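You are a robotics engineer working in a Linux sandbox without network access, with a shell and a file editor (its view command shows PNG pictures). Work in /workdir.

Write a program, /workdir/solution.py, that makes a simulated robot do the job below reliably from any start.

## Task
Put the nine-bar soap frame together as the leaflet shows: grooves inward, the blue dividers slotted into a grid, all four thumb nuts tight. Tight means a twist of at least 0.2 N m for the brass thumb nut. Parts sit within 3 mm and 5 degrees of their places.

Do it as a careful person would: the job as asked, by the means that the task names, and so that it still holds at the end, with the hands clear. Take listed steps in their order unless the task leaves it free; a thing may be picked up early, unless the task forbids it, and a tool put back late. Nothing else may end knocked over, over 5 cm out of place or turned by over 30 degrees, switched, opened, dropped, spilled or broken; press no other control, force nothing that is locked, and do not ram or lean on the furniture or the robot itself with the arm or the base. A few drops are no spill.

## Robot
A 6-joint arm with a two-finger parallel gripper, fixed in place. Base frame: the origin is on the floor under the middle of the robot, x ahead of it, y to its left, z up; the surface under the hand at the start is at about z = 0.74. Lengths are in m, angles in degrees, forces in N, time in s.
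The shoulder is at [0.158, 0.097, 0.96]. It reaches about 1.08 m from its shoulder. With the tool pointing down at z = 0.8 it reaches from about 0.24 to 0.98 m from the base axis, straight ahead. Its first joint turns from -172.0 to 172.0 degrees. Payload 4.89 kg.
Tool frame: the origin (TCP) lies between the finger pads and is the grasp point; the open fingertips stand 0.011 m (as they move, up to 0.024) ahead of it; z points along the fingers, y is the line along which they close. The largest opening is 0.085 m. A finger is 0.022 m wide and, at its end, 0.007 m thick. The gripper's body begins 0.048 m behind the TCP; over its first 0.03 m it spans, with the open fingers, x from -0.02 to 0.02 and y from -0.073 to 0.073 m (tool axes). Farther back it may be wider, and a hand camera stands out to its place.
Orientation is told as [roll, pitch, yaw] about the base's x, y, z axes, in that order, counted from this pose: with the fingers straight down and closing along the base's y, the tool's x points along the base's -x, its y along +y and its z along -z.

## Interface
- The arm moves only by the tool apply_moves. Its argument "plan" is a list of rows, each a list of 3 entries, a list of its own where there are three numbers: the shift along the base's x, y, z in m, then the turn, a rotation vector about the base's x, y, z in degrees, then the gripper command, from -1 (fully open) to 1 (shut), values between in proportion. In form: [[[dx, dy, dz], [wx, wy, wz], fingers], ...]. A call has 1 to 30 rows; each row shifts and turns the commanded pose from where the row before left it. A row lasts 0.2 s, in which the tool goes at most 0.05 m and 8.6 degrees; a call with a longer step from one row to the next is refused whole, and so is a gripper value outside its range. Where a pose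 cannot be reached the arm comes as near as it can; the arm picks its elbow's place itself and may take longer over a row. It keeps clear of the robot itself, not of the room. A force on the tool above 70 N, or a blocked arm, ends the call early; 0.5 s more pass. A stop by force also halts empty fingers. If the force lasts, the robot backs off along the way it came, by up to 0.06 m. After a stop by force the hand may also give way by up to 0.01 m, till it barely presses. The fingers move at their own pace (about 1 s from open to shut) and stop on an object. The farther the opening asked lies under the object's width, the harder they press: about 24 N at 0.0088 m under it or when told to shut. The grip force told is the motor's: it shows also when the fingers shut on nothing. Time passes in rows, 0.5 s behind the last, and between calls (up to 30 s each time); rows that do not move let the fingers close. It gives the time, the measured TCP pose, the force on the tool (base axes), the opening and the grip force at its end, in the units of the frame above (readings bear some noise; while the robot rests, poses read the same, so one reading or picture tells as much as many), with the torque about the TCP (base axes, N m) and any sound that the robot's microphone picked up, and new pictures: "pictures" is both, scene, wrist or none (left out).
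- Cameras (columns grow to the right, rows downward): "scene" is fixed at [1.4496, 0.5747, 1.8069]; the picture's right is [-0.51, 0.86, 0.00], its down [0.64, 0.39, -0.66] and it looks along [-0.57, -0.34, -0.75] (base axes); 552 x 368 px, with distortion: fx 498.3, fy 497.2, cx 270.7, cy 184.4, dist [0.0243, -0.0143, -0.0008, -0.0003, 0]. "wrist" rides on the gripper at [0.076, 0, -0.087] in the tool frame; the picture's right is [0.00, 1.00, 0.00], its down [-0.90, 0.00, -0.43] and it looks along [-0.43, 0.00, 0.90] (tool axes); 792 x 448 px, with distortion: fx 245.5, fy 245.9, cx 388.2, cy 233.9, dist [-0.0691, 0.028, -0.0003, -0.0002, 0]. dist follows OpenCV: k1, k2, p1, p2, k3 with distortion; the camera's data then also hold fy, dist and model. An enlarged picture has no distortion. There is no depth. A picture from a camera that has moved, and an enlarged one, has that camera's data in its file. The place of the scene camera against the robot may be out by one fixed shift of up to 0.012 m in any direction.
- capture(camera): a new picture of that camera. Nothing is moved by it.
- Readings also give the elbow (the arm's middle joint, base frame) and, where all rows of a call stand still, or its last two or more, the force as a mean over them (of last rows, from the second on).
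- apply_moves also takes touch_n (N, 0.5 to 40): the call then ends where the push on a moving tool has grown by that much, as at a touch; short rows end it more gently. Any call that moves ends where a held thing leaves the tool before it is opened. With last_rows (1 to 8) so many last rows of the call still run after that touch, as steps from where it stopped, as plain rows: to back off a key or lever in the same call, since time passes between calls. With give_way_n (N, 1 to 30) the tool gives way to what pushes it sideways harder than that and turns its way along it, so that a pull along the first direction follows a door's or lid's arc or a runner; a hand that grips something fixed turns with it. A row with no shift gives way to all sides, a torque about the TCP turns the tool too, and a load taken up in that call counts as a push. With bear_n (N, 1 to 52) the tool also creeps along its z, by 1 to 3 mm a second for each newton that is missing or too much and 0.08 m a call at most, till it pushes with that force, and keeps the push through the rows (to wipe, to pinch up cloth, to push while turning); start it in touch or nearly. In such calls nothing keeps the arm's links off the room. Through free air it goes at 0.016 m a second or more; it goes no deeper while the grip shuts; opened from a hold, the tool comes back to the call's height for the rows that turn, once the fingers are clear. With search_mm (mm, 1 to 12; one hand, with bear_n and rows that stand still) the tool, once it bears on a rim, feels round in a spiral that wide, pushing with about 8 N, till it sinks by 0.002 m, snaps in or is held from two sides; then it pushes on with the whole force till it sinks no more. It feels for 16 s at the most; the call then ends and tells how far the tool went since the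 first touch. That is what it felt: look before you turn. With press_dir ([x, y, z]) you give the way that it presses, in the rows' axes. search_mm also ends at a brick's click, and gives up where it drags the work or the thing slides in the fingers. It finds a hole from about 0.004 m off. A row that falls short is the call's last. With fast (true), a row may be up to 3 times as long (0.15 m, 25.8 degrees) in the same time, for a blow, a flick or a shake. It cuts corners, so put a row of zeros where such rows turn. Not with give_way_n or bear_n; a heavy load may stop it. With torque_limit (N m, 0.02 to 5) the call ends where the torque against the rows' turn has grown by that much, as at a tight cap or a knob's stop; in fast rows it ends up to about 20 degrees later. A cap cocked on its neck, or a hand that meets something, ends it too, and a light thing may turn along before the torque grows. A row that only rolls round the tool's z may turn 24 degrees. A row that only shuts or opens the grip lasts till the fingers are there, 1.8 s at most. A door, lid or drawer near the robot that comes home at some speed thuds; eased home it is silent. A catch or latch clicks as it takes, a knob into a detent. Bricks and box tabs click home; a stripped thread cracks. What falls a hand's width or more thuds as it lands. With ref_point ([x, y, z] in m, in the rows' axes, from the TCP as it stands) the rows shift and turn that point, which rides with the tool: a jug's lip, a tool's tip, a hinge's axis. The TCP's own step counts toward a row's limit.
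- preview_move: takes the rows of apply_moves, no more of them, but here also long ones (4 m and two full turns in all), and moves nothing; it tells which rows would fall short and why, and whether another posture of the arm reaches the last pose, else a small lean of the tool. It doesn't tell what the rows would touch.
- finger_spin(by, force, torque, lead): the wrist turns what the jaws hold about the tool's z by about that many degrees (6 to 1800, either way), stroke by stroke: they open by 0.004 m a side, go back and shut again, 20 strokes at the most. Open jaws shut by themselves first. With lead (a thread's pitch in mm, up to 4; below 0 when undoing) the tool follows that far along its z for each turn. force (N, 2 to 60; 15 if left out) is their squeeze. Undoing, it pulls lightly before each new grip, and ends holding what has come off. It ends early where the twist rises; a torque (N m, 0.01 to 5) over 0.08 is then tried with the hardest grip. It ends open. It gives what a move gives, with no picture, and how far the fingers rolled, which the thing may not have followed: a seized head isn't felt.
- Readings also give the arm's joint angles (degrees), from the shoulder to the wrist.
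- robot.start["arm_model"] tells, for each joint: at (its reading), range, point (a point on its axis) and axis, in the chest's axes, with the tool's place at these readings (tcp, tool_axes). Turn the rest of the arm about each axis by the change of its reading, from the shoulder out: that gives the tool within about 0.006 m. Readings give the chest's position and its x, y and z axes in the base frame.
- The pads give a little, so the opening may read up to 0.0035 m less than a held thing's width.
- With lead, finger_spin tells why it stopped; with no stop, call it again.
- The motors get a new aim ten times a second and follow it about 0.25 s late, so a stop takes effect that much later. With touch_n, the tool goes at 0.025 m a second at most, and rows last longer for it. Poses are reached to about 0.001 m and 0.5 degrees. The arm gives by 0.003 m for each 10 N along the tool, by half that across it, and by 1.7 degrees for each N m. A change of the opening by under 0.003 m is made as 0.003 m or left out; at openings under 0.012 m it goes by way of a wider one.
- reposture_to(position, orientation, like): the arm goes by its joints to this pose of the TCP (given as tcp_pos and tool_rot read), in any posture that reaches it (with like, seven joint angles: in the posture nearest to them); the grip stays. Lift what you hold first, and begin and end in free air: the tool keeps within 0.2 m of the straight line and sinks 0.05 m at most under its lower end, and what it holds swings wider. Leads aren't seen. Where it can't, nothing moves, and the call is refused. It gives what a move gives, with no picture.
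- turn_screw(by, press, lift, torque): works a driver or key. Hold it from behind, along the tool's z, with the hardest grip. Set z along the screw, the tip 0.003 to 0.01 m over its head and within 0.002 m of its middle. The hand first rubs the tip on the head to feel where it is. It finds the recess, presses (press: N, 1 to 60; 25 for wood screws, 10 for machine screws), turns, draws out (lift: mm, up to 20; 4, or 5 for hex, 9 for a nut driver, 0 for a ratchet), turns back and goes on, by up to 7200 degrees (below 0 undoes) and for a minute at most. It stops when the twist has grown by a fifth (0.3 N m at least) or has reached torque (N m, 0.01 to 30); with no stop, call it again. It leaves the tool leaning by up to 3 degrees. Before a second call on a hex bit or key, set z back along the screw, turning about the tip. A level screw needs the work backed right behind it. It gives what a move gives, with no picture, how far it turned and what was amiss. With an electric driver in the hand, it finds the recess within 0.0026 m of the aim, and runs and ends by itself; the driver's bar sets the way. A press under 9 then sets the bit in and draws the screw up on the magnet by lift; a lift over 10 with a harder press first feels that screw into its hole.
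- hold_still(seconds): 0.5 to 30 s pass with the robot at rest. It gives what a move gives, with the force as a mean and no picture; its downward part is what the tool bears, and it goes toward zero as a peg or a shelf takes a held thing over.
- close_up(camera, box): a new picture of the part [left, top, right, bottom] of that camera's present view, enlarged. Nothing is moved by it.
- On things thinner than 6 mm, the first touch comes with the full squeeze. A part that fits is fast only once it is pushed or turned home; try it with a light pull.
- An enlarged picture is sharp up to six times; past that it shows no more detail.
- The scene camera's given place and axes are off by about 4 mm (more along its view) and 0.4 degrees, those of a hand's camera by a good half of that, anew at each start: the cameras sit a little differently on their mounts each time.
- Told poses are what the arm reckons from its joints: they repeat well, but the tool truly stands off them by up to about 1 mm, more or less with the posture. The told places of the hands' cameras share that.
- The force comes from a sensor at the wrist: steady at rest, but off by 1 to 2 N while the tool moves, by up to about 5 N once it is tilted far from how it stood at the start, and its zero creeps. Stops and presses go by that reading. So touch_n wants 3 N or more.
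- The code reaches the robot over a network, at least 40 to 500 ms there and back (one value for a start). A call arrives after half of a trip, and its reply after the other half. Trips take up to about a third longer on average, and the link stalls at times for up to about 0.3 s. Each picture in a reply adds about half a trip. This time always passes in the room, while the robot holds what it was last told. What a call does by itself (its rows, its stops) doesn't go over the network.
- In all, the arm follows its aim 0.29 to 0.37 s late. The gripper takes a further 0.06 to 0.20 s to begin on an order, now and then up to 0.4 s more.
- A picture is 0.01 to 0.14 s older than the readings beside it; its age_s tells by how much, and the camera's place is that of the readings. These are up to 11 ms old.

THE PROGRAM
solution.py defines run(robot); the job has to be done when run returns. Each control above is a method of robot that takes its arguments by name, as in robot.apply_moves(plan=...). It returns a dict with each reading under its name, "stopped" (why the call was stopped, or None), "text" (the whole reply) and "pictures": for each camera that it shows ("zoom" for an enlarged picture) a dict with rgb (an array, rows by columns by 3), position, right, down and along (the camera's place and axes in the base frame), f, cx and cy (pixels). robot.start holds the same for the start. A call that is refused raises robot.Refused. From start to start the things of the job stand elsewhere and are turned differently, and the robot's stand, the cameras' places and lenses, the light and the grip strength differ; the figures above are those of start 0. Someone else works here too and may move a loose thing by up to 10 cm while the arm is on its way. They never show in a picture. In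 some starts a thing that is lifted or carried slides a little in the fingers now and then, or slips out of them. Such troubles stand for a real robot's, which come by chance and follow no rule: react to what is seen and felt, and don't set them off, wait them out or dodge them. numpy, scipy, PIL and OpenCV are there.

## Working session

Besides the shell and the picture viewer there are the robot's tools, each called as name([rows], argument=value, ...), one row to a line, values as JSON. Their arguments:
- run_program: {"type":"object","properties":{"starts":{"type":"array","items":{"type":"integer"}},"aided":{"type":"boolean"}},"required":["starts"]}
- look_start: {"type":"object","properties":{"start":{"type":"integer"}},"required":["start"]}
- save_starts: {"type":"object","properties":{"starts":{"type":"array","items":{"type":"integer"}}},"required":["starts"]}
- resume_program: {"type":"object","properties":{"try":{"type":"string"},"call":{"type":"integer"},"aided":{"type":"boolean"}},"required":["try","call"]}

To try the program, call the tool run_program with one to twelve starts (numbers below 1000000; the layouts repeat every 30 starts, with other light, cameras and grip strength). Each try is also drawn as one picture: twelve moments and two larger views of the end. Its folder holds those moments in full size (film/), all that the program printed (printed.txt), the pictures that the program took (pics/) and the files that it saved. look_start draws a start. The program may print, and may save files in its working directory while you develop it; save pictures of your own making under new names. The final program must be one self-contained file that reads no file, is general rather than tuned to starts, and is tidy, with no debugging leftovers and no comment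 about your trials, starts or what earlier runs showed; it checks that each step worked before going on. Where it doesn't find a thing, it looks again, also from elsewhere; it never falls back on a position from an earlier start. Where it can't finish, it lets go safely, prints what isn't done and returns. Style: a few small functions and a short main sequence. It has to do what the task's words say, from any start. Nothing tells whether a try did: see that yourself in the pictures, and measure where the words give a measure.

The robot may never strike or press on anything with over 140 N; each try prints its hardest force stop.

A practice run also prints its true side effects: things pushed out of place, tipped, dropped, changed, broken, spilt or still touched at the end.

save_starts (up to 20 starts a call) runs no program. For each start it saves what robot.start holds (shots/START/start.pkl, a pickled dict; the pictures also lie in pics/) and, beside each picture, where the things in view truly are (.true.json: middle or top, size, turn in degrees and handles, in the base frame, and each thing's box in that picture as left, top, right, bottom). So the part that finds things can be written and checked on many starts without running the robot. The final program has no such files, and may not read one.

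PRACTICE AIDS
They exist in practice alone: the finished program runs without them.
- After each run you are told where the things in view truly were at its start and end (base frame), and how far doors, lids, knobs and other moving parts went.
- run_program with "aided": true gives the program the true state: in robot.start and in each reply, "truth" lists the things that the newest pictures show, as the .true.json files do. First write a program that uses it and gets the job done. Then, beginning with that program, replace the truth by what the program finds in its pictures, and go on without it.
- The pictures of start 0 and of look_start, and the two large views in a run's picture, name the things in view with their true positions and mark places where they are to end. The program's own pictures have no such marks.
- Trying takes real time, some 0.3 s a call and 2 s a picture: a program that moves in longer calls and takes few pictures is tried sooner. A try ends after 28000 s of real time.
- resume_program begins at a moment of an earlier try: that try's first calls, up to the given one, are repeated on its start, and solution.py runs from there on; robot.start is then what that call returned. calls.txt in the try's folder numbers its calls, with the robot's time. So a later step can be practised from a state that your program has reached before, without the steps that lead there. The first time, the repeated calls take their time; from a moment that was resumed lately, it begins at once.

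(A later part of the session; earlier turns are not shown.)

```bash
cd /workdir; cat dev/p7_bench.py; cat dev/p8_job.py
```

```text
# ---------------------------------------------------------------- what lies on the table

ON_TABLE = (5, 5, 0.01, 0.01, 0.01, 3)
ANY_WAY = (2, 2, 3, 1, 2, 1)
MATCH = 0.4


class Trouble(Exception):
    """A step did not work."""


def best_way_round(views, part, others=(), reach=4 * MM):
    """Fits a part that may have slid on the table; a standing wall is tried with its grooves to either side."""
    ways = [part.flipped((0, 0, yaw)) for yaw in ((0, 180) if part.shape in WALLS and is_level(part.pose) else (0,))]
    spread = (*ON_TABLE[:5], 0.01 if part.shape is NUT else ON_TABLE[5])
    matches = [fit(views, [way], spread, reach, others, pose(part.middle())) for way in ways]
    best = np.argmax([match.mean() for match in matches])
    part.pose = ways[best].pose
    return matches[best].min()


def mottle(view, base):
    """How uneven the picture is where the base's plain dark top would be."""
    shades = from_above(view, carry(base.pose, grid_about((0, 0), 0.08, 0.01, 0))).mean(axis=-1)
    return shades.std() / shades.mean()


def soap_points(views, centre, others):
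    """Points on top of the pink soap bars that lie about the kit."""
    top = grid_about(centre, 0.6, 4 * MM, TABLE_Z + SOAP_HEIGHT * MM)
    pink, other = False, False
    for view, points in product(views, (top, top - (SOAP_HEIGHT - 5) * MM * UP)):
        colours, shown = from_above(view, points), view.shows(points, others)
        is_pink = colours @ np.float32(PINK) > 0.07 * colours.sum(axis=-1) + 5
        pink, other = pink | (shown & is_pink & (points is top)), other | (shown & ~is_pink)
    return top[pink & ~other]


def find_leaflet(views, base):
    """The leaflet's face, which leans back from its foot beside the base, in a list; or an empty list."""
    found = []
    for side in (0, 180):
        spot = base.pose @ level(0, 0, 0, side) @ pose((0, 0.28, 0))
        found += search(views, LEAFLET_FOOT, place_of(spot), 0.15, 3 * MM, others=[base.box()],
                        yaws=yaw_of(spot) + np.arange(-16, 17), most=1)
    found.sort(key=lambda hit: -hit[0])
    note('leaflet', [(round(float(f[0]), 2), show(f[1].pose @ pose((0, .0965, 0)))) for f in found])  #DBG
    face = pose(turn=(LEAFLET_SLOPE, 0, 0)) @ pose((0, LEAFLET.size[1] * MM / 2, 0))
    return [Part(LEAFLET, foot.pose @ face) for _, foot in found[:1]]


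class Bench:
    """The base, the parts fitted to it, the parts that wait, and what else stands in the way."""

    def __init__(self, robot):
        self.arm = Arm(robot)
        self.eye = Eye(self.arm)
        self.base, self.fitted, self.loose, self.held, self.misses = None, [], [], None, 0
        self.leaflet, self.holder, self.soap, self.places = [], [], np.zeros((0, 3)), []

    @property
    def frame(self):
        return [self.base, *self.fitted]

    def free_seats(self, shape):
        return [seat for seat in shape.seats if not any(part.seat is seat for part in self.fitted)]

    def waiting(self, shape):
        return [part for part in self.loose if part.shape is shape]

    def missing(self, shape):
        in_hand = self.held is not None and self.held.shape is shape
        return len(self.free_seats(shape)) - len(self.waiting(shape)) - in_hand

    def boxes(self, but=None):
        return [part.box() for part in self.frame + self.loose if part is not but]

    def obstacles(self, but=None):
        studs = [(x * MM, y * MM, z * MM) for x, y in STUDS for z in range(2, STUD_HEIGHT + 1, 3)]
        boxes = [part.box() for part in self.fitted + self.loose + self.leaflet + self.holder if part is not but]
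        boxes.append(Part(BASE, moved(self.base.pose, -7 * MM * UP)).box())
        points = np.vstack([self.soap, carry(self.base.pose, studs), *(box.surface() for box in boxes)])
        return Obstacles(cKDTree(points), self.base.box())

    def is_clear(self, tool, obstacles):
        """Tells whether the hand and what it holds keep away from all things, and above the kit unless with a nut."""
        points = carry(tool, hand_points(self.held.width if self.held else self.arm.opening))
        if self.held:
            points = np.vstack([points, Part(self.held.shape, tool @ self.held.grip).box().surface(0.01)])
        floor = NUT_Z if self.held and self.held.shape is NUT else CLEAR_Z
        return (points[:, 2].min() > floor and obstacles.gaps(points, 0.02).min() > 12 * MM
                and obstacles.gaps(self.arm.posture(tool).links, 0.07).min() > LINK_RADIUS)

    def travel(self, goal):
        """Goes up as far as is needed to clear everything, across, and down to the goal."""
        arm, obstacles = self.arm, self.obstacles()
        for height in np.arange(min(arm.aim[2, 3], goal[2, 3]), 1.2, 0.01):
            corners = [arm.within_reach(moved(tool, (height - tool[2, 3]) * UP)) if tool[2, 3] < height else tool
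                       for tool in (arm.aim, goal)]
            if all(self.is_clear(tool, obstacles) for tool in [corners[0], *arm.path(*corners, 0.015)]):
                break
        if height > max(0.93, arm.aim[2, 3], goal[2, 3]): note('  high', height)  #DBG
        stopped = arm.move(*corners, goal, step=0.02 if self.held else 0.04)
        if stopped == FELL_SHORT:
            stopped = arm.move(corners[1], goal, step=0.02)
        if stopped:
            raise Trouble(f"the arm was stopped on its way: {stopped}")

    def look(self, points=None):
        """A picture from the hand, in which what it holds counts as blocking the view."""
        view = self.eye.look(points)
        if self.held:
            view.blockers.append(Part(self.held.shape, self.arm.tool @ self.held.grip).box())
        return view

    def looks_from(self, stations, z, points=None, centre=None):
        """Pictures from over these stations (x, y and the hand's yaw, along the base's axes) round it or a centre."""
        centre = place_of(self.base.pose) if centre is None else centre
        swing = self.arm.posture(hand_down(centre, 0)).swing
        base = level(*centre, swing + wrapped(yaw_of(self.base.pose) - swing, 180))
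        if self.arm.posture(self.arm.aim).roll > 0:
            stations = stations[::-1]
        views = []
        for x, y, yaw in stations:
            self.travel(self.arm.within_reach(hand_down((*carry(base, (x, y, 0))[:2], z), yaw_of(base) + yaw)))
            views.append(self.look(points))
        return views

    def overview(self, centre=None, points=None):
        return self.looks_from([(0, 0, 90), (0, 0, 0), (0, 0, -90)], OVER_LEAFLET_Z, points, centre)

    def frame_points(self):
        return self.base.corners(5, (0, STUD_HEIGHT))

    def find_base(self):
        """Finds the base in the scene's picture, and then from above. Returns the views from above, or None."""
        scene = View(self.arm.robot.capture(camera="scene")["pictures"]["scene"])
        hits = search([scene], BASE, self.arm.shoulder + (0.25, 0, 0), 0.9, 6 * MM)
        guesses = [part for _, part in sorted(hits, key=lambda hit: mottle(scene, hit[1]) - hit[0])]
        for self.base in ([self.base] if self.base else []) + guesses:
            views = self.overview()
            for _, self.base in search(views[-1:], BASE, place_of(self.base.pose), 0.13, 3 * MM, most=1):
                if fit(views[-1:], [self.base], (5, 5, 5, 0.01, 0.01, 3), 5 * MM).min() > MATCH:
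                    self.base.pose[2, 3] = TABLE_Z + BASE.rest * MM
                    return views
        return None

    def calibrate(self, high):
        """Fits the mount of the hand's camera to these views of the base and to closer ones."""
        low = self.looks_from([(0.04, 0, 90), (-0.02, 0, 0), (-0.04, 0, -90)], LOW_LOOK_Z, self.frame_points())
        for reach in (8 * MM, 2 * MM):
            fit(high + low, [self.base], ON_TABLE, reach, calibrate=True)
        match = min(match_of([view], [self.base]).mean() for view in high + low)
        note('calibrated', round(match, 2), show(self.base.pose), change_of(low[0].mount))  #DBG
        self.eye.mount = low[0].mount if match > 0.3 else np.eye(4)
        return match > 0.3

    def survey(self):
        """Finds the base, calibrates the hand's camera on it, and finds all the rest."""
        for _ in range(3):
            self.arm.rise_to(OVER_LEAFLET_Z)
            if (views := self.find_base()) and self.calibrate(views):
                break
        else:
            raise Trouble("the frame's base was not found")
        self.leaflet = find_leaflet(views, self.base)
        self.take_stock(views, self.find_standing, (*WALLS, NUT))
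        self.find_holder(views)
        self.soap = soap_points(views, place_of(self.base.pose), self.boxes())
        self.places = [place_of(part.pose) for part in self.loose if part.shape not in DIVIDERS]

    def find_holder(self, views):
        """Finds the dividers, which hide each other from afar, from right above them; and so their holder."""
        for _, guess in self.sightings(views, LONG_DIVIDER, 0.48)[:3]:
            close = self.overview(guess.middle(), guess.corners(125))
            for shape in DIVIDERS:
                self.find_standing(close, shape, 0.12, guess.middle())
            if dividers := [part for part in self.loose if part.shape in DIVIDERS]:
                x, y, _ = np.mean([part.middle() for part in dividers], axis=0)
                self.holder = [Part(HOLDER, level(x, y, TABLE_Z + HOLDER.rest * MM, yaw_of(dividers[0].pose)))]
                return

    def take_stock(self, views, find, shapes=KIT):
        """Looks for the parts that are missing: in these views, and then from all round the base."""
        for station in [None, (0.25, 0, 0), (-0.25, 0, 0), (0, 0.2, 0), (0, -0.2, 0)]:
            views = self.overview(carry(self.base.pose, station)) if station else views
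            for shape in shapes:
                find(views, shape)
            if not any(self.missing(shape) for shape in shapes):
                break

    def find_lost(self, place):
        """Looks for the parts that are missing, however they lie, and first round this place."""
        if any(self.missing(shape) for shape in KIT):
            self.take_stock(self.overview(place), self.find_strays)

    def forget_moved(self, views):
        """Follows the loose parts in the views, and forgets those that are no longer there."""
        for part in list(self.loose):
            others = self.boxes(but=part) + [leaflet.box() for leaflet in self.leaflet]
            showing = [view for view in views if view.shows(place_of(part.pose)[None], others)[0]]
            if len(showing) > 1 and part.shows_a_face() and best_way_round(showing, part, others) < MATCH:
                note('moved', part.shape.name, show(part.pose))  #DBG
                self.loose.remove(part)

    def find_strays(self, views, shape):
        """Adds the unknown parts of this shape, however they lie; each is borne out by closer pictures."""
        while self.missing(shape) > 0:
            known = self.fitted + self.loose + self.leaflet
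            part = stray_part(views, shape, place_of(self.eye.tool_in(views[1])), 0.4, known)
            if part:
                close = self.overview(part.middle(), part.corners(25, (15, -15 - shape.size[2])))
                part = stray_part(close, shape, part.middle(), 0.05, known)
            if not part:
                break
            come_to_rest(part)
            self.adopt(part)

    def adopt(self, part):
        """Counts a part that has fallen into its seat as fitted, and any other as loose."""
        for seat in self.free_seats(part.shape):
            place = self.base.pose @ seat
            x, y, z, *turn = change_of(inverse(place) @ part.pose)
            askew = np.hypot(*turn[:2]) > 8 or (part.shape is not NUT and abs(turn[2]) > 5)
            if part.shape in DIVIDERS:
                askew = tilt_of(part.pose) > 8 or abs(wrapped(yaw_of(part.pose) - yaw_of(place), 180)) > 5
            if np.hypot(x, y) < 4 and z < 10 and not askew:
                part.seat, part.pose = seat, place
        (self.loose if part.seat is None else self.fitted).append(part)
        note('found', part.shape.name, part.middle() / MM, turn_of(part.pose), 'SEATED' * (part.seat is not None))  #DBG

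    def sightings(self, views, shape, half, centre=None):
        """Where the views seem to show a standing part that isn't known yet, as (score, Part), best first."""
        centre = place_of(self.eye.tool_in(views[0])) if centre is None else centre
        screen, found = [part.box() for part in self.leaflet], []
        for score, part in search(views, shape, centre, half, 2 * MM, others=screen, most=14):
            if all(other.box().distance(part.box().surface(0.01)).min() > 2 * MM for other in self.fitted + self.loose):
                shifts = (0, -8, 8, -16, 16) if shape in DIVIDERS else (0,)
                trials = [Part(shape, part.pose @ pose((shift * MM, 0, 0))) for shift in shifts]
                matches = [best_way_round(views, trial, self.boxes()) for trial in trials]
                found.append((score + max(matches), trials[np.argmax(matches)]))
        found.sort(key=lambda hit: -hit[0])
        note('search', shape.name, [(round(float(score), 2), show(part.pose)) for score, part in found[:self.missing(shape) + 1]])  #DBG
        return found

    def find_standing(self, views, shape, half=0.48, centre=None):
        """Adds the missing parts of this shape that stand as they were laid out."""
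        if self.missing(shape) > 0:
            hits = self.sightings(views, shape, half, centre)[:self.missing(shape)]
            self.loose += [part for score, part in hits if score > (1.33 if shape in (END_WALL, NUT) else 1.1)]

    def refit_frame(self, views):
        """Follows the frame as a whole and then each part in its play. Returns how well the whole matches."""
        before = self.base.pose  #DBG
        match = fit(views, self.frame, (3, 3, 0.5, 0.02, 0.02, 1), 3 * MM, [part.box() for part in self.loose])
        note('frame', match, change_of(inverse(before) @ self.base.pose))  #DBG
        for part in self.fitted if match.max() > MATCH else ():
            before = part.pose  #DBG
            fit(views, [part], (0.5, 0.5, 0.05, 0.01, 0.01, 0.2), 1.5 * MM, self.boxes(but=part))
            note('   ', part.shape.name, change_of(inverse(before) @ part.pose)[[0, 1, 5]], change_of(inverse(self.base.pose @ part.seat) @ part.pose)[[0, 1, 2, 5]])  #DBG
        return match

    def shift_frame(self, motion):
        for part in self.frame:
            part.pose = motion @ part.pose

    def find_frame(self, views):
        """Follows the frame to where it now stands, even if it has been moved."""
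        mark = (self.fitted or [self.base])[0]
        last = mark.pose
        if self.refit_frame(views).min() > MATCH:
            return
        for _, guess in search(views, mark.shape, place_of(last), 0.15, 3 * MM, z=last[2, 3],
                               yaws=yaw_of(last) + np.arange(-45, 46)):
< truncated lines 276-448 >
...bench, part)
        raise Trouble(f"the {shape.name} lay where it could not be grasped")
    take(bench, part, grasp)
    bench.misses = 0


def let_go(bench):
    arm = bench.arm
    arm.set_opening(bench.held.width + 11 * MM)
    arm.move(backed(arm.aim, 0.04), step=0.01)
    bench.held = None


def spots_for(bench, shape):
    """Level places on which a part may be set down, to be taken anew."""
    if shape is NUT:
        return [level(x, y, TABLE_Z, yaw) for x, y, _ in bench.places for yaw in range(0, 360, 30)]
    if shape in WALLS:
        return [bench.base.pose @ level(0, 0, 0, yaw) for yaw in (15, -15, 165, -165)]
    if shape is LONG_DIVIDER:
        ledges = LONG_WALL.seats
    else:
        ledges = [seat @ pose((0, y, 0)) for seat in bench.free_seats(shape) for y in (0.015, -0.01, -0.035)]
    return [bench.base.pose @ ledge @ level(0, 0, 0, yaw) for ledge in ledges for yaw in (0, 180)]


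def best_place(bench):
    """Where the held part is best set down, so that the next grasp gets it nearer to its seat."""
    arm, part, obstacles = bench.arm, bench.held, bench.obstacles()
    places = [(price, spot @ stance) for price, stance in stances(part.shape) for spot in spots_for(bench, part.shape)
              if price or part.shape not in DIVIDERS]
    places.append((300, part.home))
    choices = []
    for price, place in places + [(price + 40, moved(place, 3 * MM * UP)) for price, place in places]:
        tool, placed = place @ inverse(part.grip), Part(part.shape, place)
        is_free = all(other.box().distance(placed.box().surface(0.01)).min() > 8 * MM for other in bench.loose)
        if lean_of(tool) < MOST_LEAN_AT_REST and is_free:
            price += tightness(arm, tool, part.width + 11 * MM, placed, obstacles)
            choices.append((price + abs(abs(arm.posture(tool).roll) - 90) / 50 + (part.shape is NUT) * bother(arm, tool) / 20, placed))
    choices = sorted((choice for choice in choices if choice[0] < np.inf), key=lambda choice: choice[0])[:10]
    if not choices:
        raise Trouble(f"there is no room to set the {part.shape.name} down")
    if choices[0][0] >= 100:
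        choices = [(price + min(plan(bench, placed)[0], 500), placed) for price, placed in choices]
    price, placed = min(choices, key=lambda choice: choice[0])
    note('set down', part.shape.name, round(price), placed.middle() / MM, turn_of(placed.pose), [round(c[0]) for c in choices])  #DBG
    return placed.pose


def set_down(bench):
    """Sets the held part down.

    If it touches early, it has slid along the fingers. A nut that is not stood upright may roll or topple.
    """
    arm, part = bench.arm, bench.held
    place = best_place(bench)
    tool = place @ inverse(part.grip)
    bench.travel(moved(tool, 0.02 * UP))
    descend(arm, 0.03, 1 * MM, 4)
    check_hold(bench)
    slide = np.clip((arm.tool[2, 3] + 1 * MM - tool[2, 3]) / -tool[2, 2], 0, 8 * MM)
    part.pose = moved(place, slide * tool[:3, 2] * (1, 1, 0))
    note('  early %.1f' % ((arm.tool[2, 3] - tool[2, 3]) / MM))  #DBG
    come_to_rest(part)
    let_go(bench)
    if part.shape is NUT and not is_level(place):
        bench.find_lost(part.middle())
    else:
        bench.loose.append(part)


# ---------------------------------------------------------------- fitting a part

def level_in_hand(bench):
    """Presses the held divider on top of a wall, which sets it square in the fingers."""
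    arm, part = bench.arm, bench.held
    height = part.shape.size[2] * MM
    spots = [wall.pose @ level(0, -2 * MM, height, yaw) for wall in bench.fitted for yaw in (0, 180)
             if wall.shape in WALLS and wall.shape.size[0] > part.shape.size[0]]
    spot = min(spots, key=lambda spot: bother(arm, moved(spot, 0.07 * UP) @ inverse(part.grip)))
    bench.travel(moved(spot, 0.07 * UP) @ inverse(part.grip))
    descend(arm, 0.085, 1.5 * MM, 7)
    check_hold(bench)
    part.square, part.grip = True, inverse(arm.tool) @ spot
    note('levelled', place_of(part.grip) / MM)  #DBG
    measure_grip(bench)


def hover(bench, seat, height):
    """Holds the part exactly this high over its seat."""
    arm, part = bench.arm, bench.held

    def tool_at(rise):
        return moved(bench.seat_pose(part.shape, seat), rise * UP) @ inverse(part.grip)

    bench.travel(arm.within_reach(tool_at(height + (0.012 if part.shape is NUT else 0.045))))
    if bench.refit_frame([bench.look(bench.frame_points())]).max() < MATCH:
        raise Trouble("the frame is no longer where it was seen")
    arm.move(tool_at(height + 0.012), step=0.01)
    measure_grip(bench)
    arm.settle(tool_at(height))


def lower_wall(bench, seat, sway):
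    """Lowers the held wall into its seat, unless it catches. Tells whether it went in."""
    arm, shape = bench.arm, bench.held.shape
    depth = (shape.entry + 5) * MM
    hover(bench, seat, depth)
    gone = descend(arm, 12 * MM, 0.5 * MM if sway else 1 * MM, 8 if sway else 4, sway)
    if gone < 10 * MM or measure_grip(bench) > 0.6:
        return False
    gone += descend(arm, depth - gone - 5 * MM, 2.5 * MM, 8)
    gone += descend(arm, depth - gone + 2 * MM, 1 * MM, 5)
    if gone < depth - 2 * MM and (shape is LONG_WALL or gone > depth - 9 * MM):
        gone += arm.press(10, give_way_n=2)
    return gone > depth - 9 * MM


def lower_divider(bench, seat, sway):
    """Lowers the held divider into its seat. One that catches stops farther short than one that has slid unseen."""
    arm, shape = bench.arm, bench.held.shape
    depth = (shape.entry + 15) * MM
    hover(bench, seat, depth)
    gone = descend(arm, depth - 40 * MM, 0.7 * MM if sway else 1.5 * MM, 8, sway)
    gone += descend(arm, depth - gone - 10 * MM, 2 * MM, 8)
    gone += descend(arm, depth - gone + 4 * MM, 1 * MM, 6)
    return gone > depth - (30 if shape is SHORT_DIVIDER else 14) * MM


def carry_round(bench, seat):
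    """Carries the held nut to its corner low over the table, and round the frame: it could not be got out of a cell."""
    arm, obstacles = bench.arm, bench.obstacles()
    (x, y, _), (stud_x, stud_y, _) = carry(inverse(bench.base.pose), place_of(arm.aim)), place_of(seat)
    lane, end = np.copysign(0.16, y), np.copysign(0.2, stud_x)
    corners = [(x, lane)] if abs(y) < 0.13 else []
    for corner in corners + ([(stud_x, lane)] if lane * stud_y > 0 else [(end, lane), (end, stud_y)]):
        places = [bench.base.pose @ level(*corner, height * MM) for height in range(30, 121, 10)]
        tools = [arm.within_reach(place @ inverse(bench.held.grip)) for place in places]
        bench.travel(next((tool for tool in tools if bench.is_clear(tool, obstacles)), tools[-1]))


def lower_nut(bench, seat, sway):
    """Lowers the held nut over its stud, onto the start of the thread. Tells whether it got there."""
    depth = (NUT.entry + 5 - THREAD) * MM
    carry_round(bench, seat)
    hover(bench, seat, depth + THREAD * MM)
    gone = descend(bench.arm, depth + 2 * MM, 0.5 * MM if sway else 1 * MM, 5, sway)
    if gone < depth - 2.5 * MM:
        gone += bench.arm.press(8, search_mm=4)
    return depth - 2.5 * MM < gone < depth + 4 * MM


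def draw_within_reach(bench):
    """Slides the frame nearer, by the end wall in the hand, if the arm could not stand over all the studs."""
    arm = bench.arm
    over_studs = [hand_down(carry(bench.base.pose @ seat, 0.045 * UP), 0) for seat in NUT.seats]
    shortfall = 10 * MM - min(arm.posture(tool).slack for tool in over_studs)
    if shortfall > 0:
        along, start = bench.base.pose[:3, 0], place_of(arm.tool)
        way = np.sign(along @ (arm.shoulder - start)) * (1.1 * shortfall + 3 * MM)
        arm.move(moved(arm.aim, way * along), step=2 * MM)
        note('dragged', shortfall, place_of(arm.tool) - start, arm.reply['ft_force'], arm.reply['stopped'])  #DBG
        motion = pose((place_of(arm.tool) - start) * (1, 1, 0))
        bench.shift_frame(motion)
        bench.held.pose = motion @ bench.held.pose


def screw_down(bench, nut):
    """Runs a nut down its stud till it is tight enough, and turns on till it is quite tight or the fingers slip."""
    arm, top = bench.arm, place_of(nut.pose)
    yaw = arm.posture(hand_down(top, 0)).swing + 75
    arm.opening = 0.04
    bench.travel(hand_down(top + 0.045 * UP, yaw))
    seen = Part(NUT, moved(nut.pose, THREAD * MM / 2 * UP))
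    match = fit([bench.look(seen.corners(15))], [seen], (0.5, 0.5, 4, 1, 1, 0.01), 5 * MM).mean()
    note('on stud', round(match, 2), change_of(inverse(nut.pose) @ seen.pose))  #DBG
    if match < MATCH:
        bench.fitted.remove(nut)
        raise Trouble("a thumb nut is not on its stud")
    for height in (18, 15, 14, 14, 14, 14):
        arm.settle(hand_down(top + height * MM * UP, yaw), (0.4, 0.4, 1.0, 0.3, 0.3, 5))
        nut.tight = arm.spin(1800, TIGHT_ENOUGH) >= TIGHT_ENOUGH
        if nut.tight or arm.width < 0.03:
            break
    if nut.tight:
        arm.spin(150, TIGHT)
    arm.set_opening(0.04)
    arm.move(moved(arm.aim, 0.04 * UP), step=0.01)
    if not nut.tight:
        raise Trouble("a thumb nut does not get tight")


def is_plain(part):
    """Tells whether a held wall or nut was taken from where it stood level, and a wall square and near its middle."""
    x, _, z = place_of(part.grip) / MM
    return part.square and (part.shape is NUT or abs(x) < 20 and -16 < z < 4 and lean_of(part.grip) < 4)


def get_ready(bench, shape):
    """Gets a part into the hand so that it can be fitted, and returns its seat.

    One that is awkwardly held is set down and taken anew.
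    """
    for _ in range(7):
        if not bench.held:
            pick(bench, shape)
        part = bench.held
        if shape in DIVIDERS and lean_of(part.grip) < 36 and not part.square:
            level_in_hand(bench)
        if (shape in DIVIDERS or is_plain(part)) and (ways := ways_to_seat(bench, shape, part.grip)):
            seat, part.grip = ways[0]
            return seat
        set_down(bench)
    raise Trouble(f"no good grip on the {shape.name}")


def install(bench, shape):
    """Takes a part and fits it. Where it catches, it is squared in the hand and felt in, circling ever wider."""
    arm = bench.arm
    lower = lower_wall if shape in WALLS else lower_divider if shape in DIVIDERS else lower_nut
    for sway in (0, 1.0, 1.5, 2.0):
        seat = get_ready(bench, shape)
        went_in = lower(bench, seat, sway * MM)
        check_hold(bench)
        if went_in:
            break
        arm.rise_to(LOW_LOOK_Z + 0.03, step=0.005)
        level_in_hand(bench) if shape in DIVIDERS else set_down(bench)
    else:
        raise Trouble(f"the {shape.name} does not go into its place")
    part = bench.held
    part.seat, part.pose = seat, bench.seat_pose(shape, seat)
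    if shape is NUT:
        part.pose = moved(part.pose, (place_of(arm.tool @ part.grip) - place_of(part.pose)) * (1, 1, 0))
    if shape is END_WALL:
        draw_within_reach(bench)
    let_go(bench)
    bench.fitted.append(part)
    if shape is NUT:
        screw_down(bench, part)


# ---------------------------------------------------------------- checking the work

def sits_home(bench, part, views):
    """Tells whether the views show a fitted part down in its seat."""
    seen = Part(part.shape, part.pose)
    match = fit(views, [seen], ANY_WAY, 4 * MM, bench.boxes(but=part))
    ends = carry(inverse(bench.base.pose @ part.seat) @ seen.pose, Part(part.shape, np.eye(4)).corners(0))
    note('check', part.shape.name, match, change_of(inverse(bench.base.pose @ part.seat) @ seen.pose), ends[:, 2] / MM)  #DBG
    return match.min() > MATCH and ends[:, 2].max() < 2 * MM


def press_home(bench, part):
    """Presses on both ends of a fitted wall or divider. Tells whether they are felt at the height of the seat."""
    arm, heights = bench.arm, []
    arm.opening = 0
    for side in (-1, 1):
        spot = carry(bench.base.pose @ part.seat, (side * 0.36 * part.shape.size[0] * MM, 0, 0))
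        swing = arm.posture(hand_down(spot, 0)).swing
        tool = hand_down(spot + fingertip(0) * MM * UP, swing + wrapped(yaw_of(part.pose) + 90 - swing, 180))
        bench.travel(moved(tool, 0.075 * UP))
        descend(arm, 0.085, 2 * MM, 15)
        heights.append(arm.tool[2, 3] - tool[2, 3])
    note('pressed', part.shape.name, np.array(heights) / MM)  #DBG
    return np.abs(heights).max() < 2.5 * MM


def inspect(bench):
    """Looks at the frame from both sides, and sets right what does not sit home."""
    bench.arm.opening = 0
    views = bench.looks_from([(0.05, 0.03, 90), (-0.05, -0.03, -90)], 0.96, bench.frame_points())
    bench.find_frame(views)
    for part in list(bench.fitted):
        if part.shape is NUT and not (sits_home(bench, part, views) and part.tight):
            screw_down(bench, part)
        elif part.shape is not NUT and not (sits_home(bench, part, views) or press_home(bench, part)):
            bench.fitted.remove(part)
            bench.loose.append(Part(part.shape, part.pose))
            fit(views, bench.loose[-1:], ANY_WAY, 4 * MM)
            raise Trouble(f"a {part.shape.name} does not sit in its place")


def start_afresh(bench):
    """After a trouble: looks anew at the frame and the loose parts, and for lost ones first where the hand was."""
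    scene = place_of(bench.arm.tool)
    if bench.held and not holds(bench.arm, bench.held):
        bench.held = None
    if not bench.held:
        bench.arm.opening = 0
    views = bench.overview()
    bench.find_frame(views)
    bench.forget_moved(views)
    bench.find_lost(scene)


def complete(bench, shape):
    """One step of the leaflet: fits all parts of this shape and checks them. Gives up on a trouble that persists."""
    troubles = Counter()
    while max(troubles.values(), default=0) < 5:
        try:
            if troubles:
                start_afresh(bench)
            for kind in KIT[:KIT.index(shape) + 1]:
                while bench.free_seats(kind):
                    install(bench, kind)
            return inspect(bench)
        except Trouble as trouble:
            print("Trouble:", trouble)
            note('TROUBLE', trouble)  #DBG
            troubles[str(trouble), len(bench.fitted)] += 1
    raise Trouble(f"the {shape.name}s are not all in place")


def withdraw(bench):
    """Puts down what the hand still holds, and takes the hand up and out of the way."""
    if bench.held and holds(bench.arm, bench.held):
        try:
            set_down(bench)
        except Trouble as trouble:
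            print("Trouble:", trouble)
    bench.arm.rise_to(1.0)


def run(robot):
    bench = Bench(robot)
    steps = list(KIT)
    try:
        bench.survey()
        while steps:
            complete(bench, steps[0])
            del steps[0]
        print("The frame is together, and all four thumb nuts are tight.")
    except (Trouble, robot.Refused) as trouble:
        print(f"Stopped: {trouble}. Not done: the", ", ".join(f"{shape.name}s" for shape in steps))
    withdraw(bench)
```

```bash
cd /workdir; cat dev/p6_plan.py; cat dev/p3b_fallen.py
```

```text
# ---------------------------------------------------------------- choosing a grasp

LIFT = 0.065
PAD, PLAY = 11, 6  # mm: half the width of a finger, and the room between an open finger and the part
MOST_LEAN, MOST_LEAN_AT_REST = 72, 62


def fingertip(gap):
    """How far (mm) the fingertips stand ahead of the TCP when each is this far from the middle."""
    return np.sqrt(57 ** 2 - (gap - 5) ** 2) - 32.5


@lru_cache
def hand_points(opening):
    """Points on the outside of the gripper and its camera, in the tool's frame."""
    gap = opening / MM / 2
    tip = fingertip(gap)
    finger = through([(PAD, gap, tip), (PAD, gap + 7, tip), (PAD, gap + 13, tip - 37), (20, gap + 31, tip - 48),
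                      (20, gap + 31, tip - 58), (20, 68, -75), (38, 45, -95)], 4)
    outline = np.vstack([finger, through([(20, gap + 13, -48), (20, 0, -48), (38, 0, -85)], 6)])
    camera = list(product(range(56, 100, 8), range(-32, 40, 8), [-72]))
    return np.vstack([camera, *(outline * (x, y, 1) for x in (-1, -0.5, 0, 0.5, 1) for y in (-1, 1))]) * MM


def backed(tool, distance):
    return tool @ pose((0, 0, -distance))


def lean_of(tool):
    return np.degrees(np.arccos(np.clip(-tool[2, 2], -1, 1)))


def aligned(part):
    """How shut fingers hold a part that has this pose in the tool's frame: centred, and flat between the pads."""
    if part.shape is NUT:
        part = part.flipped((0, 0, np.degrees(np.arctan2(-part.pose[1, 0], part.pose[1, 1]))))
    if part.shape in WALLS and part.pose[2, 2] > 0.3:
        part = part.flipped((0, 180, 0))
    axis = np.abs(part.pose[1, :3]).argmax()
    turn = np.degrees(np.cross(part.pose[:3, axis] * np.sign(part.pose[1, axis]), (0, 1, 0)))
    return pose(part.middle() * (1, 0, 1), turn) @ pose(-part.middle()) @ part.pose


@dataclass
class Grasp:
    """Takes a block from its top by its y sides: shifted along it, leant across it by tip and along it by rake.

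    A tipped grasp hooks the block's upper edge, and the closing fingers roll the block into line with them.
    """
    box: Box
    along: float
    tip: float
    rake: float

    def lean(self):
        tip, rake = np.radians([self.tip, self.rake])
        backward = np.sin(rake), -np.cos(rake) * np.sin(tip), np.cos(rake) * np.cos(tip)
        return np.degrees(np.arccos(np.clip(self.box.pose[2, :3] @ backward, -1, 1)))

    def effort(self):
        return 0.65 * abs(self.tip) + 0.35 * self.lean() + 0.2 * abs(self.along)

    def width(self):
        return 2 * self.box.half[1]

    def hooked_edge(self):
        return self.box.pose @ pose(self.box.half * (0, np.copysign(1, self.tip), 1) + (self.along * MM, 0, 0))

    def hand(self):
        """The tool's pose and its opening."""
        _, width, height = 2 * self.box.half / MM
        angles = np.radians(np.abs([self.tip, self.rake]))
        (cos_tip, cos_rake), (sin_tip, sin_rake) = np.cos(angles), np.sin(angles)
        depth = min(31 - 0.3 * abs(self.tip), (height - 3) * cos_tip - (width + PLAY + 7 * cos_tip) * sin_tip)
        gap = ((width + PLAY + depth * sin_tip) / cos_tip + PLAY) / 2
        pads = np.array([0, -np.copysign(gap - PLAY, self.tip), PAD * (cos_rake + sin_rake) - depth]) * MM
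        tool = self.hooked_edge() @ pose(turn=(self.tip, 0, 0)) @ pose(pads, (0, self.rake, 0)) @ POINTING_DOWN
        return backed(tool, (fingertip(gap) - PAD) * MM), 2 * gap * MM

    def grip(self, part, tool):
        """The pose that the part gets in the frame of this tool."""
        edge = self.hooked_edge()
        return aligned(Part(part.shape, inverse(tool) @ edge @ pose(turn=(self.tip, 0, 0)) @ inverse(edge) @ part.pose))


def grasps_of(part):
    """The ways to take a part as it lies: a nut across its diameter, a bar by its faces or by its edges."""
    if part.shape is NUT:
        (x, y, _), tilt = part.pose[:3, 2], tilt_of(part.pose)
        yaws = np.degrees(np.arctan2(y, x)) + (np.arange(0, 360, 15) if tilt < 8 else np.array([0, 180]))
        half = part.box().half + 5 * MM * np.sin(np.radians(tilt)) * UP
        return [Grasp(Box(level(*part.middle(), yaw), half), along, 0, rake)
                for yaw, along, rake in product(yaws, (0,) if tilt < 8 else (-8, 0, 8), range(-60, 61, 5))]
    grasps = []
    for roll, yaw in product((0, 90, 180, -90), (0, 180)):
        box = part.box().turned((roll, 0, 0)).turned((0, 0, yaw))
        by_faces, faces_up = roll % 180 == 0, box.pose[2, 2] > 0.8
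        alongs, tips, rakes = range(-45, 46, 15), [0], range(-48, 49, 6)
        if by_faces and part.shape in DIVIDERS:
            alongs = (-15, 50, -55) if part.shape is LONG_DIVIDER else (0, -52, 52)
            tips, rakes = ([0], range(-21, 22, 3)) if faces_up else (range(-50, 51, 5), [0])
        elif by_faces and faces_up:
            tips, rakes = range(-44, 45, 4), range(-30, 31, 6)
        elif part.shape in WALLS:
            tips = (-8, -4, 0, 4, 8)
        grasps += [Grasp(box, *choice) for choice in product(alongs, tips, rakes)]
    return [grasp for grasp in grasps if grasp.lean() < MOST_LEAN]


def stances(shape):
    """The poses in which a part can rest on the origin, each with a price for the steps that then remain.

    A regrasp turns a part by a quarter: a wall from flat to on end to upright, a nut from upside down to
    its side, where it is let go just over the table, to upright. A divider that lies flat on a narrow ledge
    can be scooped up by its faces.
    """
    on_end, flat = [(0, 90, 0), (0, -90, 0)], [(90, 0, 0), (-90, 0, 0)]
    nearer, farther = (on_end, flat) if shape in WALLS else (on_end, [(0, 180, 0)]) if shape is NUT else (flat, [])
    half, found = np.multiply(shape.size, MM / 2), []
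    for price, turns in ((0, [(0, 0, 0)]), (100, nearer), (200, farther)):
        drop = 3.4 * MM * (shape is NUT and price == 100)
        found += [(price, pose((np.abs(pose(turn=turn)[2, :3]) @ half + drop) * UP, turn) @ pose(half * UP))
                  for turn in turns]
    return found


def outlook(stances, grip, opening):
    """The price of the best of the stances into which a part can be brought with this grip."""
    tools = [(price, place @ inverse(grip)) for price, place in stances]
    return min((price + 0.35 * lean_of(tool) for price, tool in tools
                if lean_of(tool) < MOST_LEAN_AT_REST and carry(tool, hand_points(opening))[:, 2].min() > 0),
               default=np.inf)


@dataclass
class Obstacles:
    """A tree of points on the things to keep away from, and the base, which like the table may be all but touched."""
    tree: cKDTree
    base: Box

    def gaps(self, points, most):
        return np.minimum(self.tree.query(points, distance_upper_bound=most)[0], most)

    def room(self, arm, tool, opening):
        """How far the hand and the wrist keep from them."""
        hand, links = carry(tool, hand_points(opening)), arm.posture(tool).links
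        return min(self.gaps(hand, 0.02).min(), 3 * min(hand[:, 2].min() - TABLE_Z, self.base.distance(hand).min()),
                   self.gaps(links, 0.07).min() - LINK_RADIUS - 5 * MM)


def tightness(arm, tool, opening, part, obstacles):
    """The price of bringing the open hand in to this pose, round the part."""
    tools = [backed(tool, distance) for distance in (0, 0.015, 0.035, LIFT)]
    if not all(arm.posture(tool).is_possible() for tool in tools):
        return np.inf
    if part.shape is not NUT and part.box().distance(carry(tool, hand_points(opening))).min() < 3 * MM:
        return np.inf
    room = min(obstacles.room(arm, tool, opening) for tool in tools) / MM
    tightness.room = room  #DBG
    return 0.5 * max(12 - room, 0) + 10 * max(6 - room, 0) if room > 1.5 else np.inf


def best_grasp(arm, part, obstacles, surcharge):
    """The price of the cheapest grasp, with what has to follow it and the surcharge on its grip; and that grasp."""
    least, best, rests = np.inf, None, stances(part.shape)
    for grasp in sorted(grasps_of(part), key=Grasp.effort):
        if grasp.effort() >= least:
            break
        tool, opening = grasp.hand()
        grip = grasp.grip(part, tool)
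        price = grasp.effort() + outlook(rests, grip, grasp.width() + 2 * PLAY * MM)
        if price < least:
            price += tightness(arm, tool, opening, part, obstacles)
        if price < least and (price := price + surcharge(grip)) < least:
            least, best = price, grasp
            best.room, best.cost = tightness.room, price  #DBG
    return least, best


def fingertips_on(spot, yaw, lean):
    """The pose in which the lowest edge of the shut fingers lies on this spot."""
    tool = hand_down((0, 0, 0), yaw, lean)
    points = carry(tool, hand_points(0))
    return moved(tool, spot - points[points[:, 2] < points[:, 2].min() + 1 * MM].mean(axis=0))


def best_drag(arm, part, obstacles):
    """A pose of the shut hand just over a part, and the shift by which it is best dragged; or None for both."""
    points, up = part.box().surface(0.01), np.abs(part.pose[2, :3]).argmax()
    if part.shape in DIVIDERS and abs(part.pose[2, 1]) < TURNED_UP:
        return None, None

    def room(shift):
        gaps = obstacles.gaps(points + shift, 0.06)
        beyond = max(np.linalg.norm(part.middle() + shift - arm.shoulder) - 0.8, 0)
        return 2 * min(gaps.min(), 0.02) + gaps.mean() - beyond

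    alongs = (0, -0.2, 0.2, -0.4, 0.4) if up and part.shape is not NUT else (0,)
    leans = [(0, 0, 0), *(angle * way for angle in (20, 40, 55, 68) for way in compass(4))]
    touches = []
    for along, yaw, lean in product(alongs, range(0, 360, 30), leans):
        spot = carry(part.box().pose, (along * part.shape.size[0] * MM, 0, 0)) + (part.box().half[up] + 5 * MM) * UP
        tool = fingertips_on(spot, yaw, lean)
        touches.append((100 * abs(along) + lean_of(tool) + tightness(arm, tool, 0, part, obstacles), tool))
    ways = [length * way for length in (0.02, 0.04, 0.06) for way in compass(12)]
    for way in sorted(ways, key=lambda way: -room(way) - room(way / 2) / 2 - room(way / 5) / 2):
        for price, tool in sorted(touches, key=lambda touch: touch[0]):
            dragged = Part(part.shape, moved(part.pose, way))
            if price < np.inf and tightness(arm, moved(tool, way), 0, dragged, obstacles) < np.inf:
                return tool, way
    return None, None


# ---------------------------------------------------------------- parts that lie any way

def poses_from(places, axes):
    poses = np.tile(np.eye(4), (len(places), 1, 1))
    poses[:, :3, :3], poses[:, :3, 3] = axes, places
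    return poses


def contrast(views, shape, poses, every=4):
    """For each of the poses: how clearly the views show the upper faces of the shape there, from -1 to 1."""
    points, outward, face = (shape.edges[::every, k:k + 3] @ poses[:, :3, :3].transpose(0, 2, 1) for k in (0, 6, 9))
    upper, total = face[..., 2] > TURNED_UP, 0
    for view in views:
        grey = view.image @ np.float32(shape.colours[0])
        inner, outer = (map_coordinates(grey, view.pixels(poses[:, None, :3, 3] + points + step * outward).T[::-1],
                                        order=1, mode="nearest").T for step in (-1.5 * MM, 1.5 * MM))
        total = total + (inner - outer) / (np.abs(inner - outer) + 15)
    return np.sum(total * upper, axis=1) / np.maximum(upper.sum(axis=1), 1) / len(views)


def line_in_space(views, view, line):
    """The pose of a straight edge that one view shows as if it lay level: where the other views agree most."""
    eye, ends = place_of(view.pose), carry(line.pose, [(-0.06, 0, 0), (0.06, 0, 0)])
    heights = np.array([(z - rise, z + rise) for z in np.arange(TABLE_Z, TABLE_Z + 0.125, 4 * MM)
                        for rise in np.arange(-0.03, 0.031, 3 * MM)])
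    ends = eye + (ends - eye) * ((heights - eye[2]) / (ends[:, 2] - eye[2]))[..., None]
    along = unit(ends[:, 1] - ends[:, 0])
    inward = unit(np.cross(UP, along))
    poses = poses_from(ends.mean(axis=1), np.stack([along, inward, np.cross(along, inward)], axis=-1))
    return poses[contrast(views, line.shape, poses, 2).argmax()]


def bar_at_line(views, shape, line):
    """The wall or divider that has one of its long upper edges on this line, and its contrast."""
    _, width, height = np.multiply(shape.size, MM)
    corners = np.array(list(product([0], (-width / 2, width / 2), (-height, 0))))
    poses = []
    for roll in (pose(turn=(angle, 0, 0)) for angle in range(-150, 151, 6) if not 0 < abs(angle) < 30):
        corner = max(carry(roll, corners), key=lambda corner: corner[2] - 2 * corner[1])
        poses += [line @ pose((shift, 0, 0) - corner) @ roll for shift in np.arange(-0.06, 0.061, 3 * MM)]
    scores = contrast(views, shape, np.array(poses))
    return scores.max(), Part(shape, poses[scores.argmax()])


def fit_freely(views, part, others):
    """Fits a part that lies any way. How a standing divider leans can't be told from its narrow top."""
    on_edge = part.shape in DIVIDERS and abs(part.pose[2, 1]) < TURNED_UP
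    match = fit(views, [part], (5, 5, 5, 0.01 if on_edge else 8, 4, 4), 5 * MM, others)
    return match.min() + contrast(views, part.shape, part.pose[None], 1)[0]


def stray_bar(views, shape, centre, half, known):
    """A wall or divider that lies any way, found by the long straight edges that no known thing explains; or None."""
    length = 0.8 * shape.size[0]
    line = Shape("edge", (length, 2, 2), shape.colours, edge((-length / 2, 0, 0), (length / 2, 0, 0)), 0)
    known = [part.box() for part in known]
    masks, guesses = [Box(box.pose, box.half + 2 * MM) for box in known], []
    for view in views:
        for _, seen in search([view], line, centre, half, 2 * MM, others=masks, yaws=np.arange(0, 360, 1.5), most=10):
            guesses.append(bar_at_line(views, shape, line_in_space(views, view, seen)))
    guesses = sorted(guesses, key=lambda guess: -guess[0])[:10] + search(views, shape, centre, half, 2 * MM, most=4)
    best, least = None, 1.2
    for _, part in guesses:
        score, points = fit_freely(views, part, known), part.box().surface(8 * MM)
        is_free = all(box.distance(points).min() > -6 * MM and part.box().distance(place_of(box.pose)) > 0
                      for box in known)
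        if score > least and is_free and points[:, 2].min() > TABLE_Z - 5 * MM:
            best, least = part, score
    note('stray', shape.name, round(least, 2), best and (best.middle(), turn_of(best.pose)))  #DBG
    return best


def brass_in(view, known):
    """For each pixel: how yellow it is, and how red. Known nuts and those in the leaflet count as grey."""
    image = cv2.GaussianBlur(view.image, (0, 0), 1) * view.image.mean() / np.median(view.image, axis=(0, 1))
    for part in (part for part in known if part.shape in (NUT, LEAFLET)):
        corners = view.pixels(part.corners(2, (2, -part.shape.size[2])))
        cv2.fillConvexPoly(image, cv2.convexHull(np.int32(corners)), (0, 0, 0))
    return image @ np.float32([-1, 2, -1]), image @ np.float32([1, 0, -1])


def brass_spot(views, centre, half, known):
    """The point, at any height, where the views show the most brass; or None."""
    brass = [np.clip(np.minimum(*brass_in(view, known)) / 20 - 0.75, 0, 1) for view in views]
    best, least = None, 0.15
    for z in np.arange(TABLE_Z + 0.01, TABLE_Z + 0.1, 8 * MM):
        points = grid_about(centre, half, 3 * MM, z)
        seen = [cv2.remap(image, np.float32(view.pixels(points)), None, cv2.INTER_NEAREST)
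                for view, image in zip(views, brass)]
        share = cv2.blur(np.mean(seen, axis=0), (9, 9))
        if share.max() > least:
            best, least = points[np.unravel_index(share.argmax(), share.shape)], share.max()
    return best


def nut_by_outline(views, spot, known):
    """The nut whose outline, in all the views, fits the patch of brass at this spot."""
    fan, reaches = compass(24)[:, :2].T, {}
    for view in views:
        yellow, red = brass_in(view, known)
        patches = cv2.connectedComponents(np.uint8((red > 22) & (yellow > 0.16 * red)))[1].T
        if len(pixels := np.argwhere(patches)):
            nearest = pixels[np.linalg.norm(pixels - view.pixels(spot), axis=1).argmin()]
            reaches[view] = (np.argwhere(patches == patches[tuple(nearest)]) @ fan).max(axis=0)
    rims = np.vstack([circle((0, 0, z), radius, 24)[:, :3] for z, radius in ((7.5, 13), (-1.5, 13), (-8, 6))])

    def misfit(change):
        points = carry(pose(spot + change[:3] * MM, (*change[3:], 0)), rims)
        return np.concatenate([(view.pixels(points) @ fan).max(axis=0) - reach for view, reach in reaches.items()])

    starts = [(0, 0, 0, *(tilt * way)) for tilt in (40, 90, 150) for way in fan.T[::4]]
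    best = min((least_squares(misfit, start, loss="cauchy") for start in starts), key=lambda found: found.cost)
    note('outline', round(best.cost), best.x)  #DBG
    return Part(NUT, pose(spot + best.x[:3] * MM, (*best.x[3:], 0)) @ pose((0, 0, 8 * MM)))


def stray_nut(views, centre, half, known):
    """A thumb nut that lies any way, or None. Its upper face tells which way up it is; on its side, its outline."""
    if (spot := brass_spot(views, centre, half, known)) is None:
        return None
    outlined = nut_by_outline(views, spot, known)
    for start in (pose(spot + 3 * MM * UP), outlined.pose):
        ways = [Part(NUT, start), Part(NUT, start @ pose((0, 0, -10 * MM), (0, 180, 0)))]
        matches = [fit(views, [way], (5, 5, 5, 0.01, 0.01, 0.01), 5 * MM, [part.box() for part in known]).mean()
                   for way in ways]
        note('stray nut', spot, np.array(matches))  #DBG
        if max(matches) > 0.75:
            return ways[np.argmax(matches)]
    return outlined


def stray_part(views, shape, centre, half, known):
    return stray_nut(views, centre, half, known) if shape is NUT else stray_bar(views, shape, centre, half, known)


def come_to_rest(part):
    """Sets a part that was found to lie nearly flat on the table or on the base exactly so."""
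    points, middle = part.corners(0, (0, -part.shape.size[2])), part.middle()
    axis = np.abs(part.pose[2, :3]).argmax()
    turn = np.degrees(np.cross(part.pose[:3, axis] * np.sign(part.pose[2, axis]), UP))
    for floor in (TABLE_Z, TABLE_Z + BASE.rest * MM):
        motion = pose((*middle[:2], floor + part.shape.size[axis] * MM / 2), turn) @ pose(-middle)
        if np.linalg.norm(carry(motion, points) - points, axis=1).max() < 3.5 * MM:
            part.pose = motion @ part.pose
```

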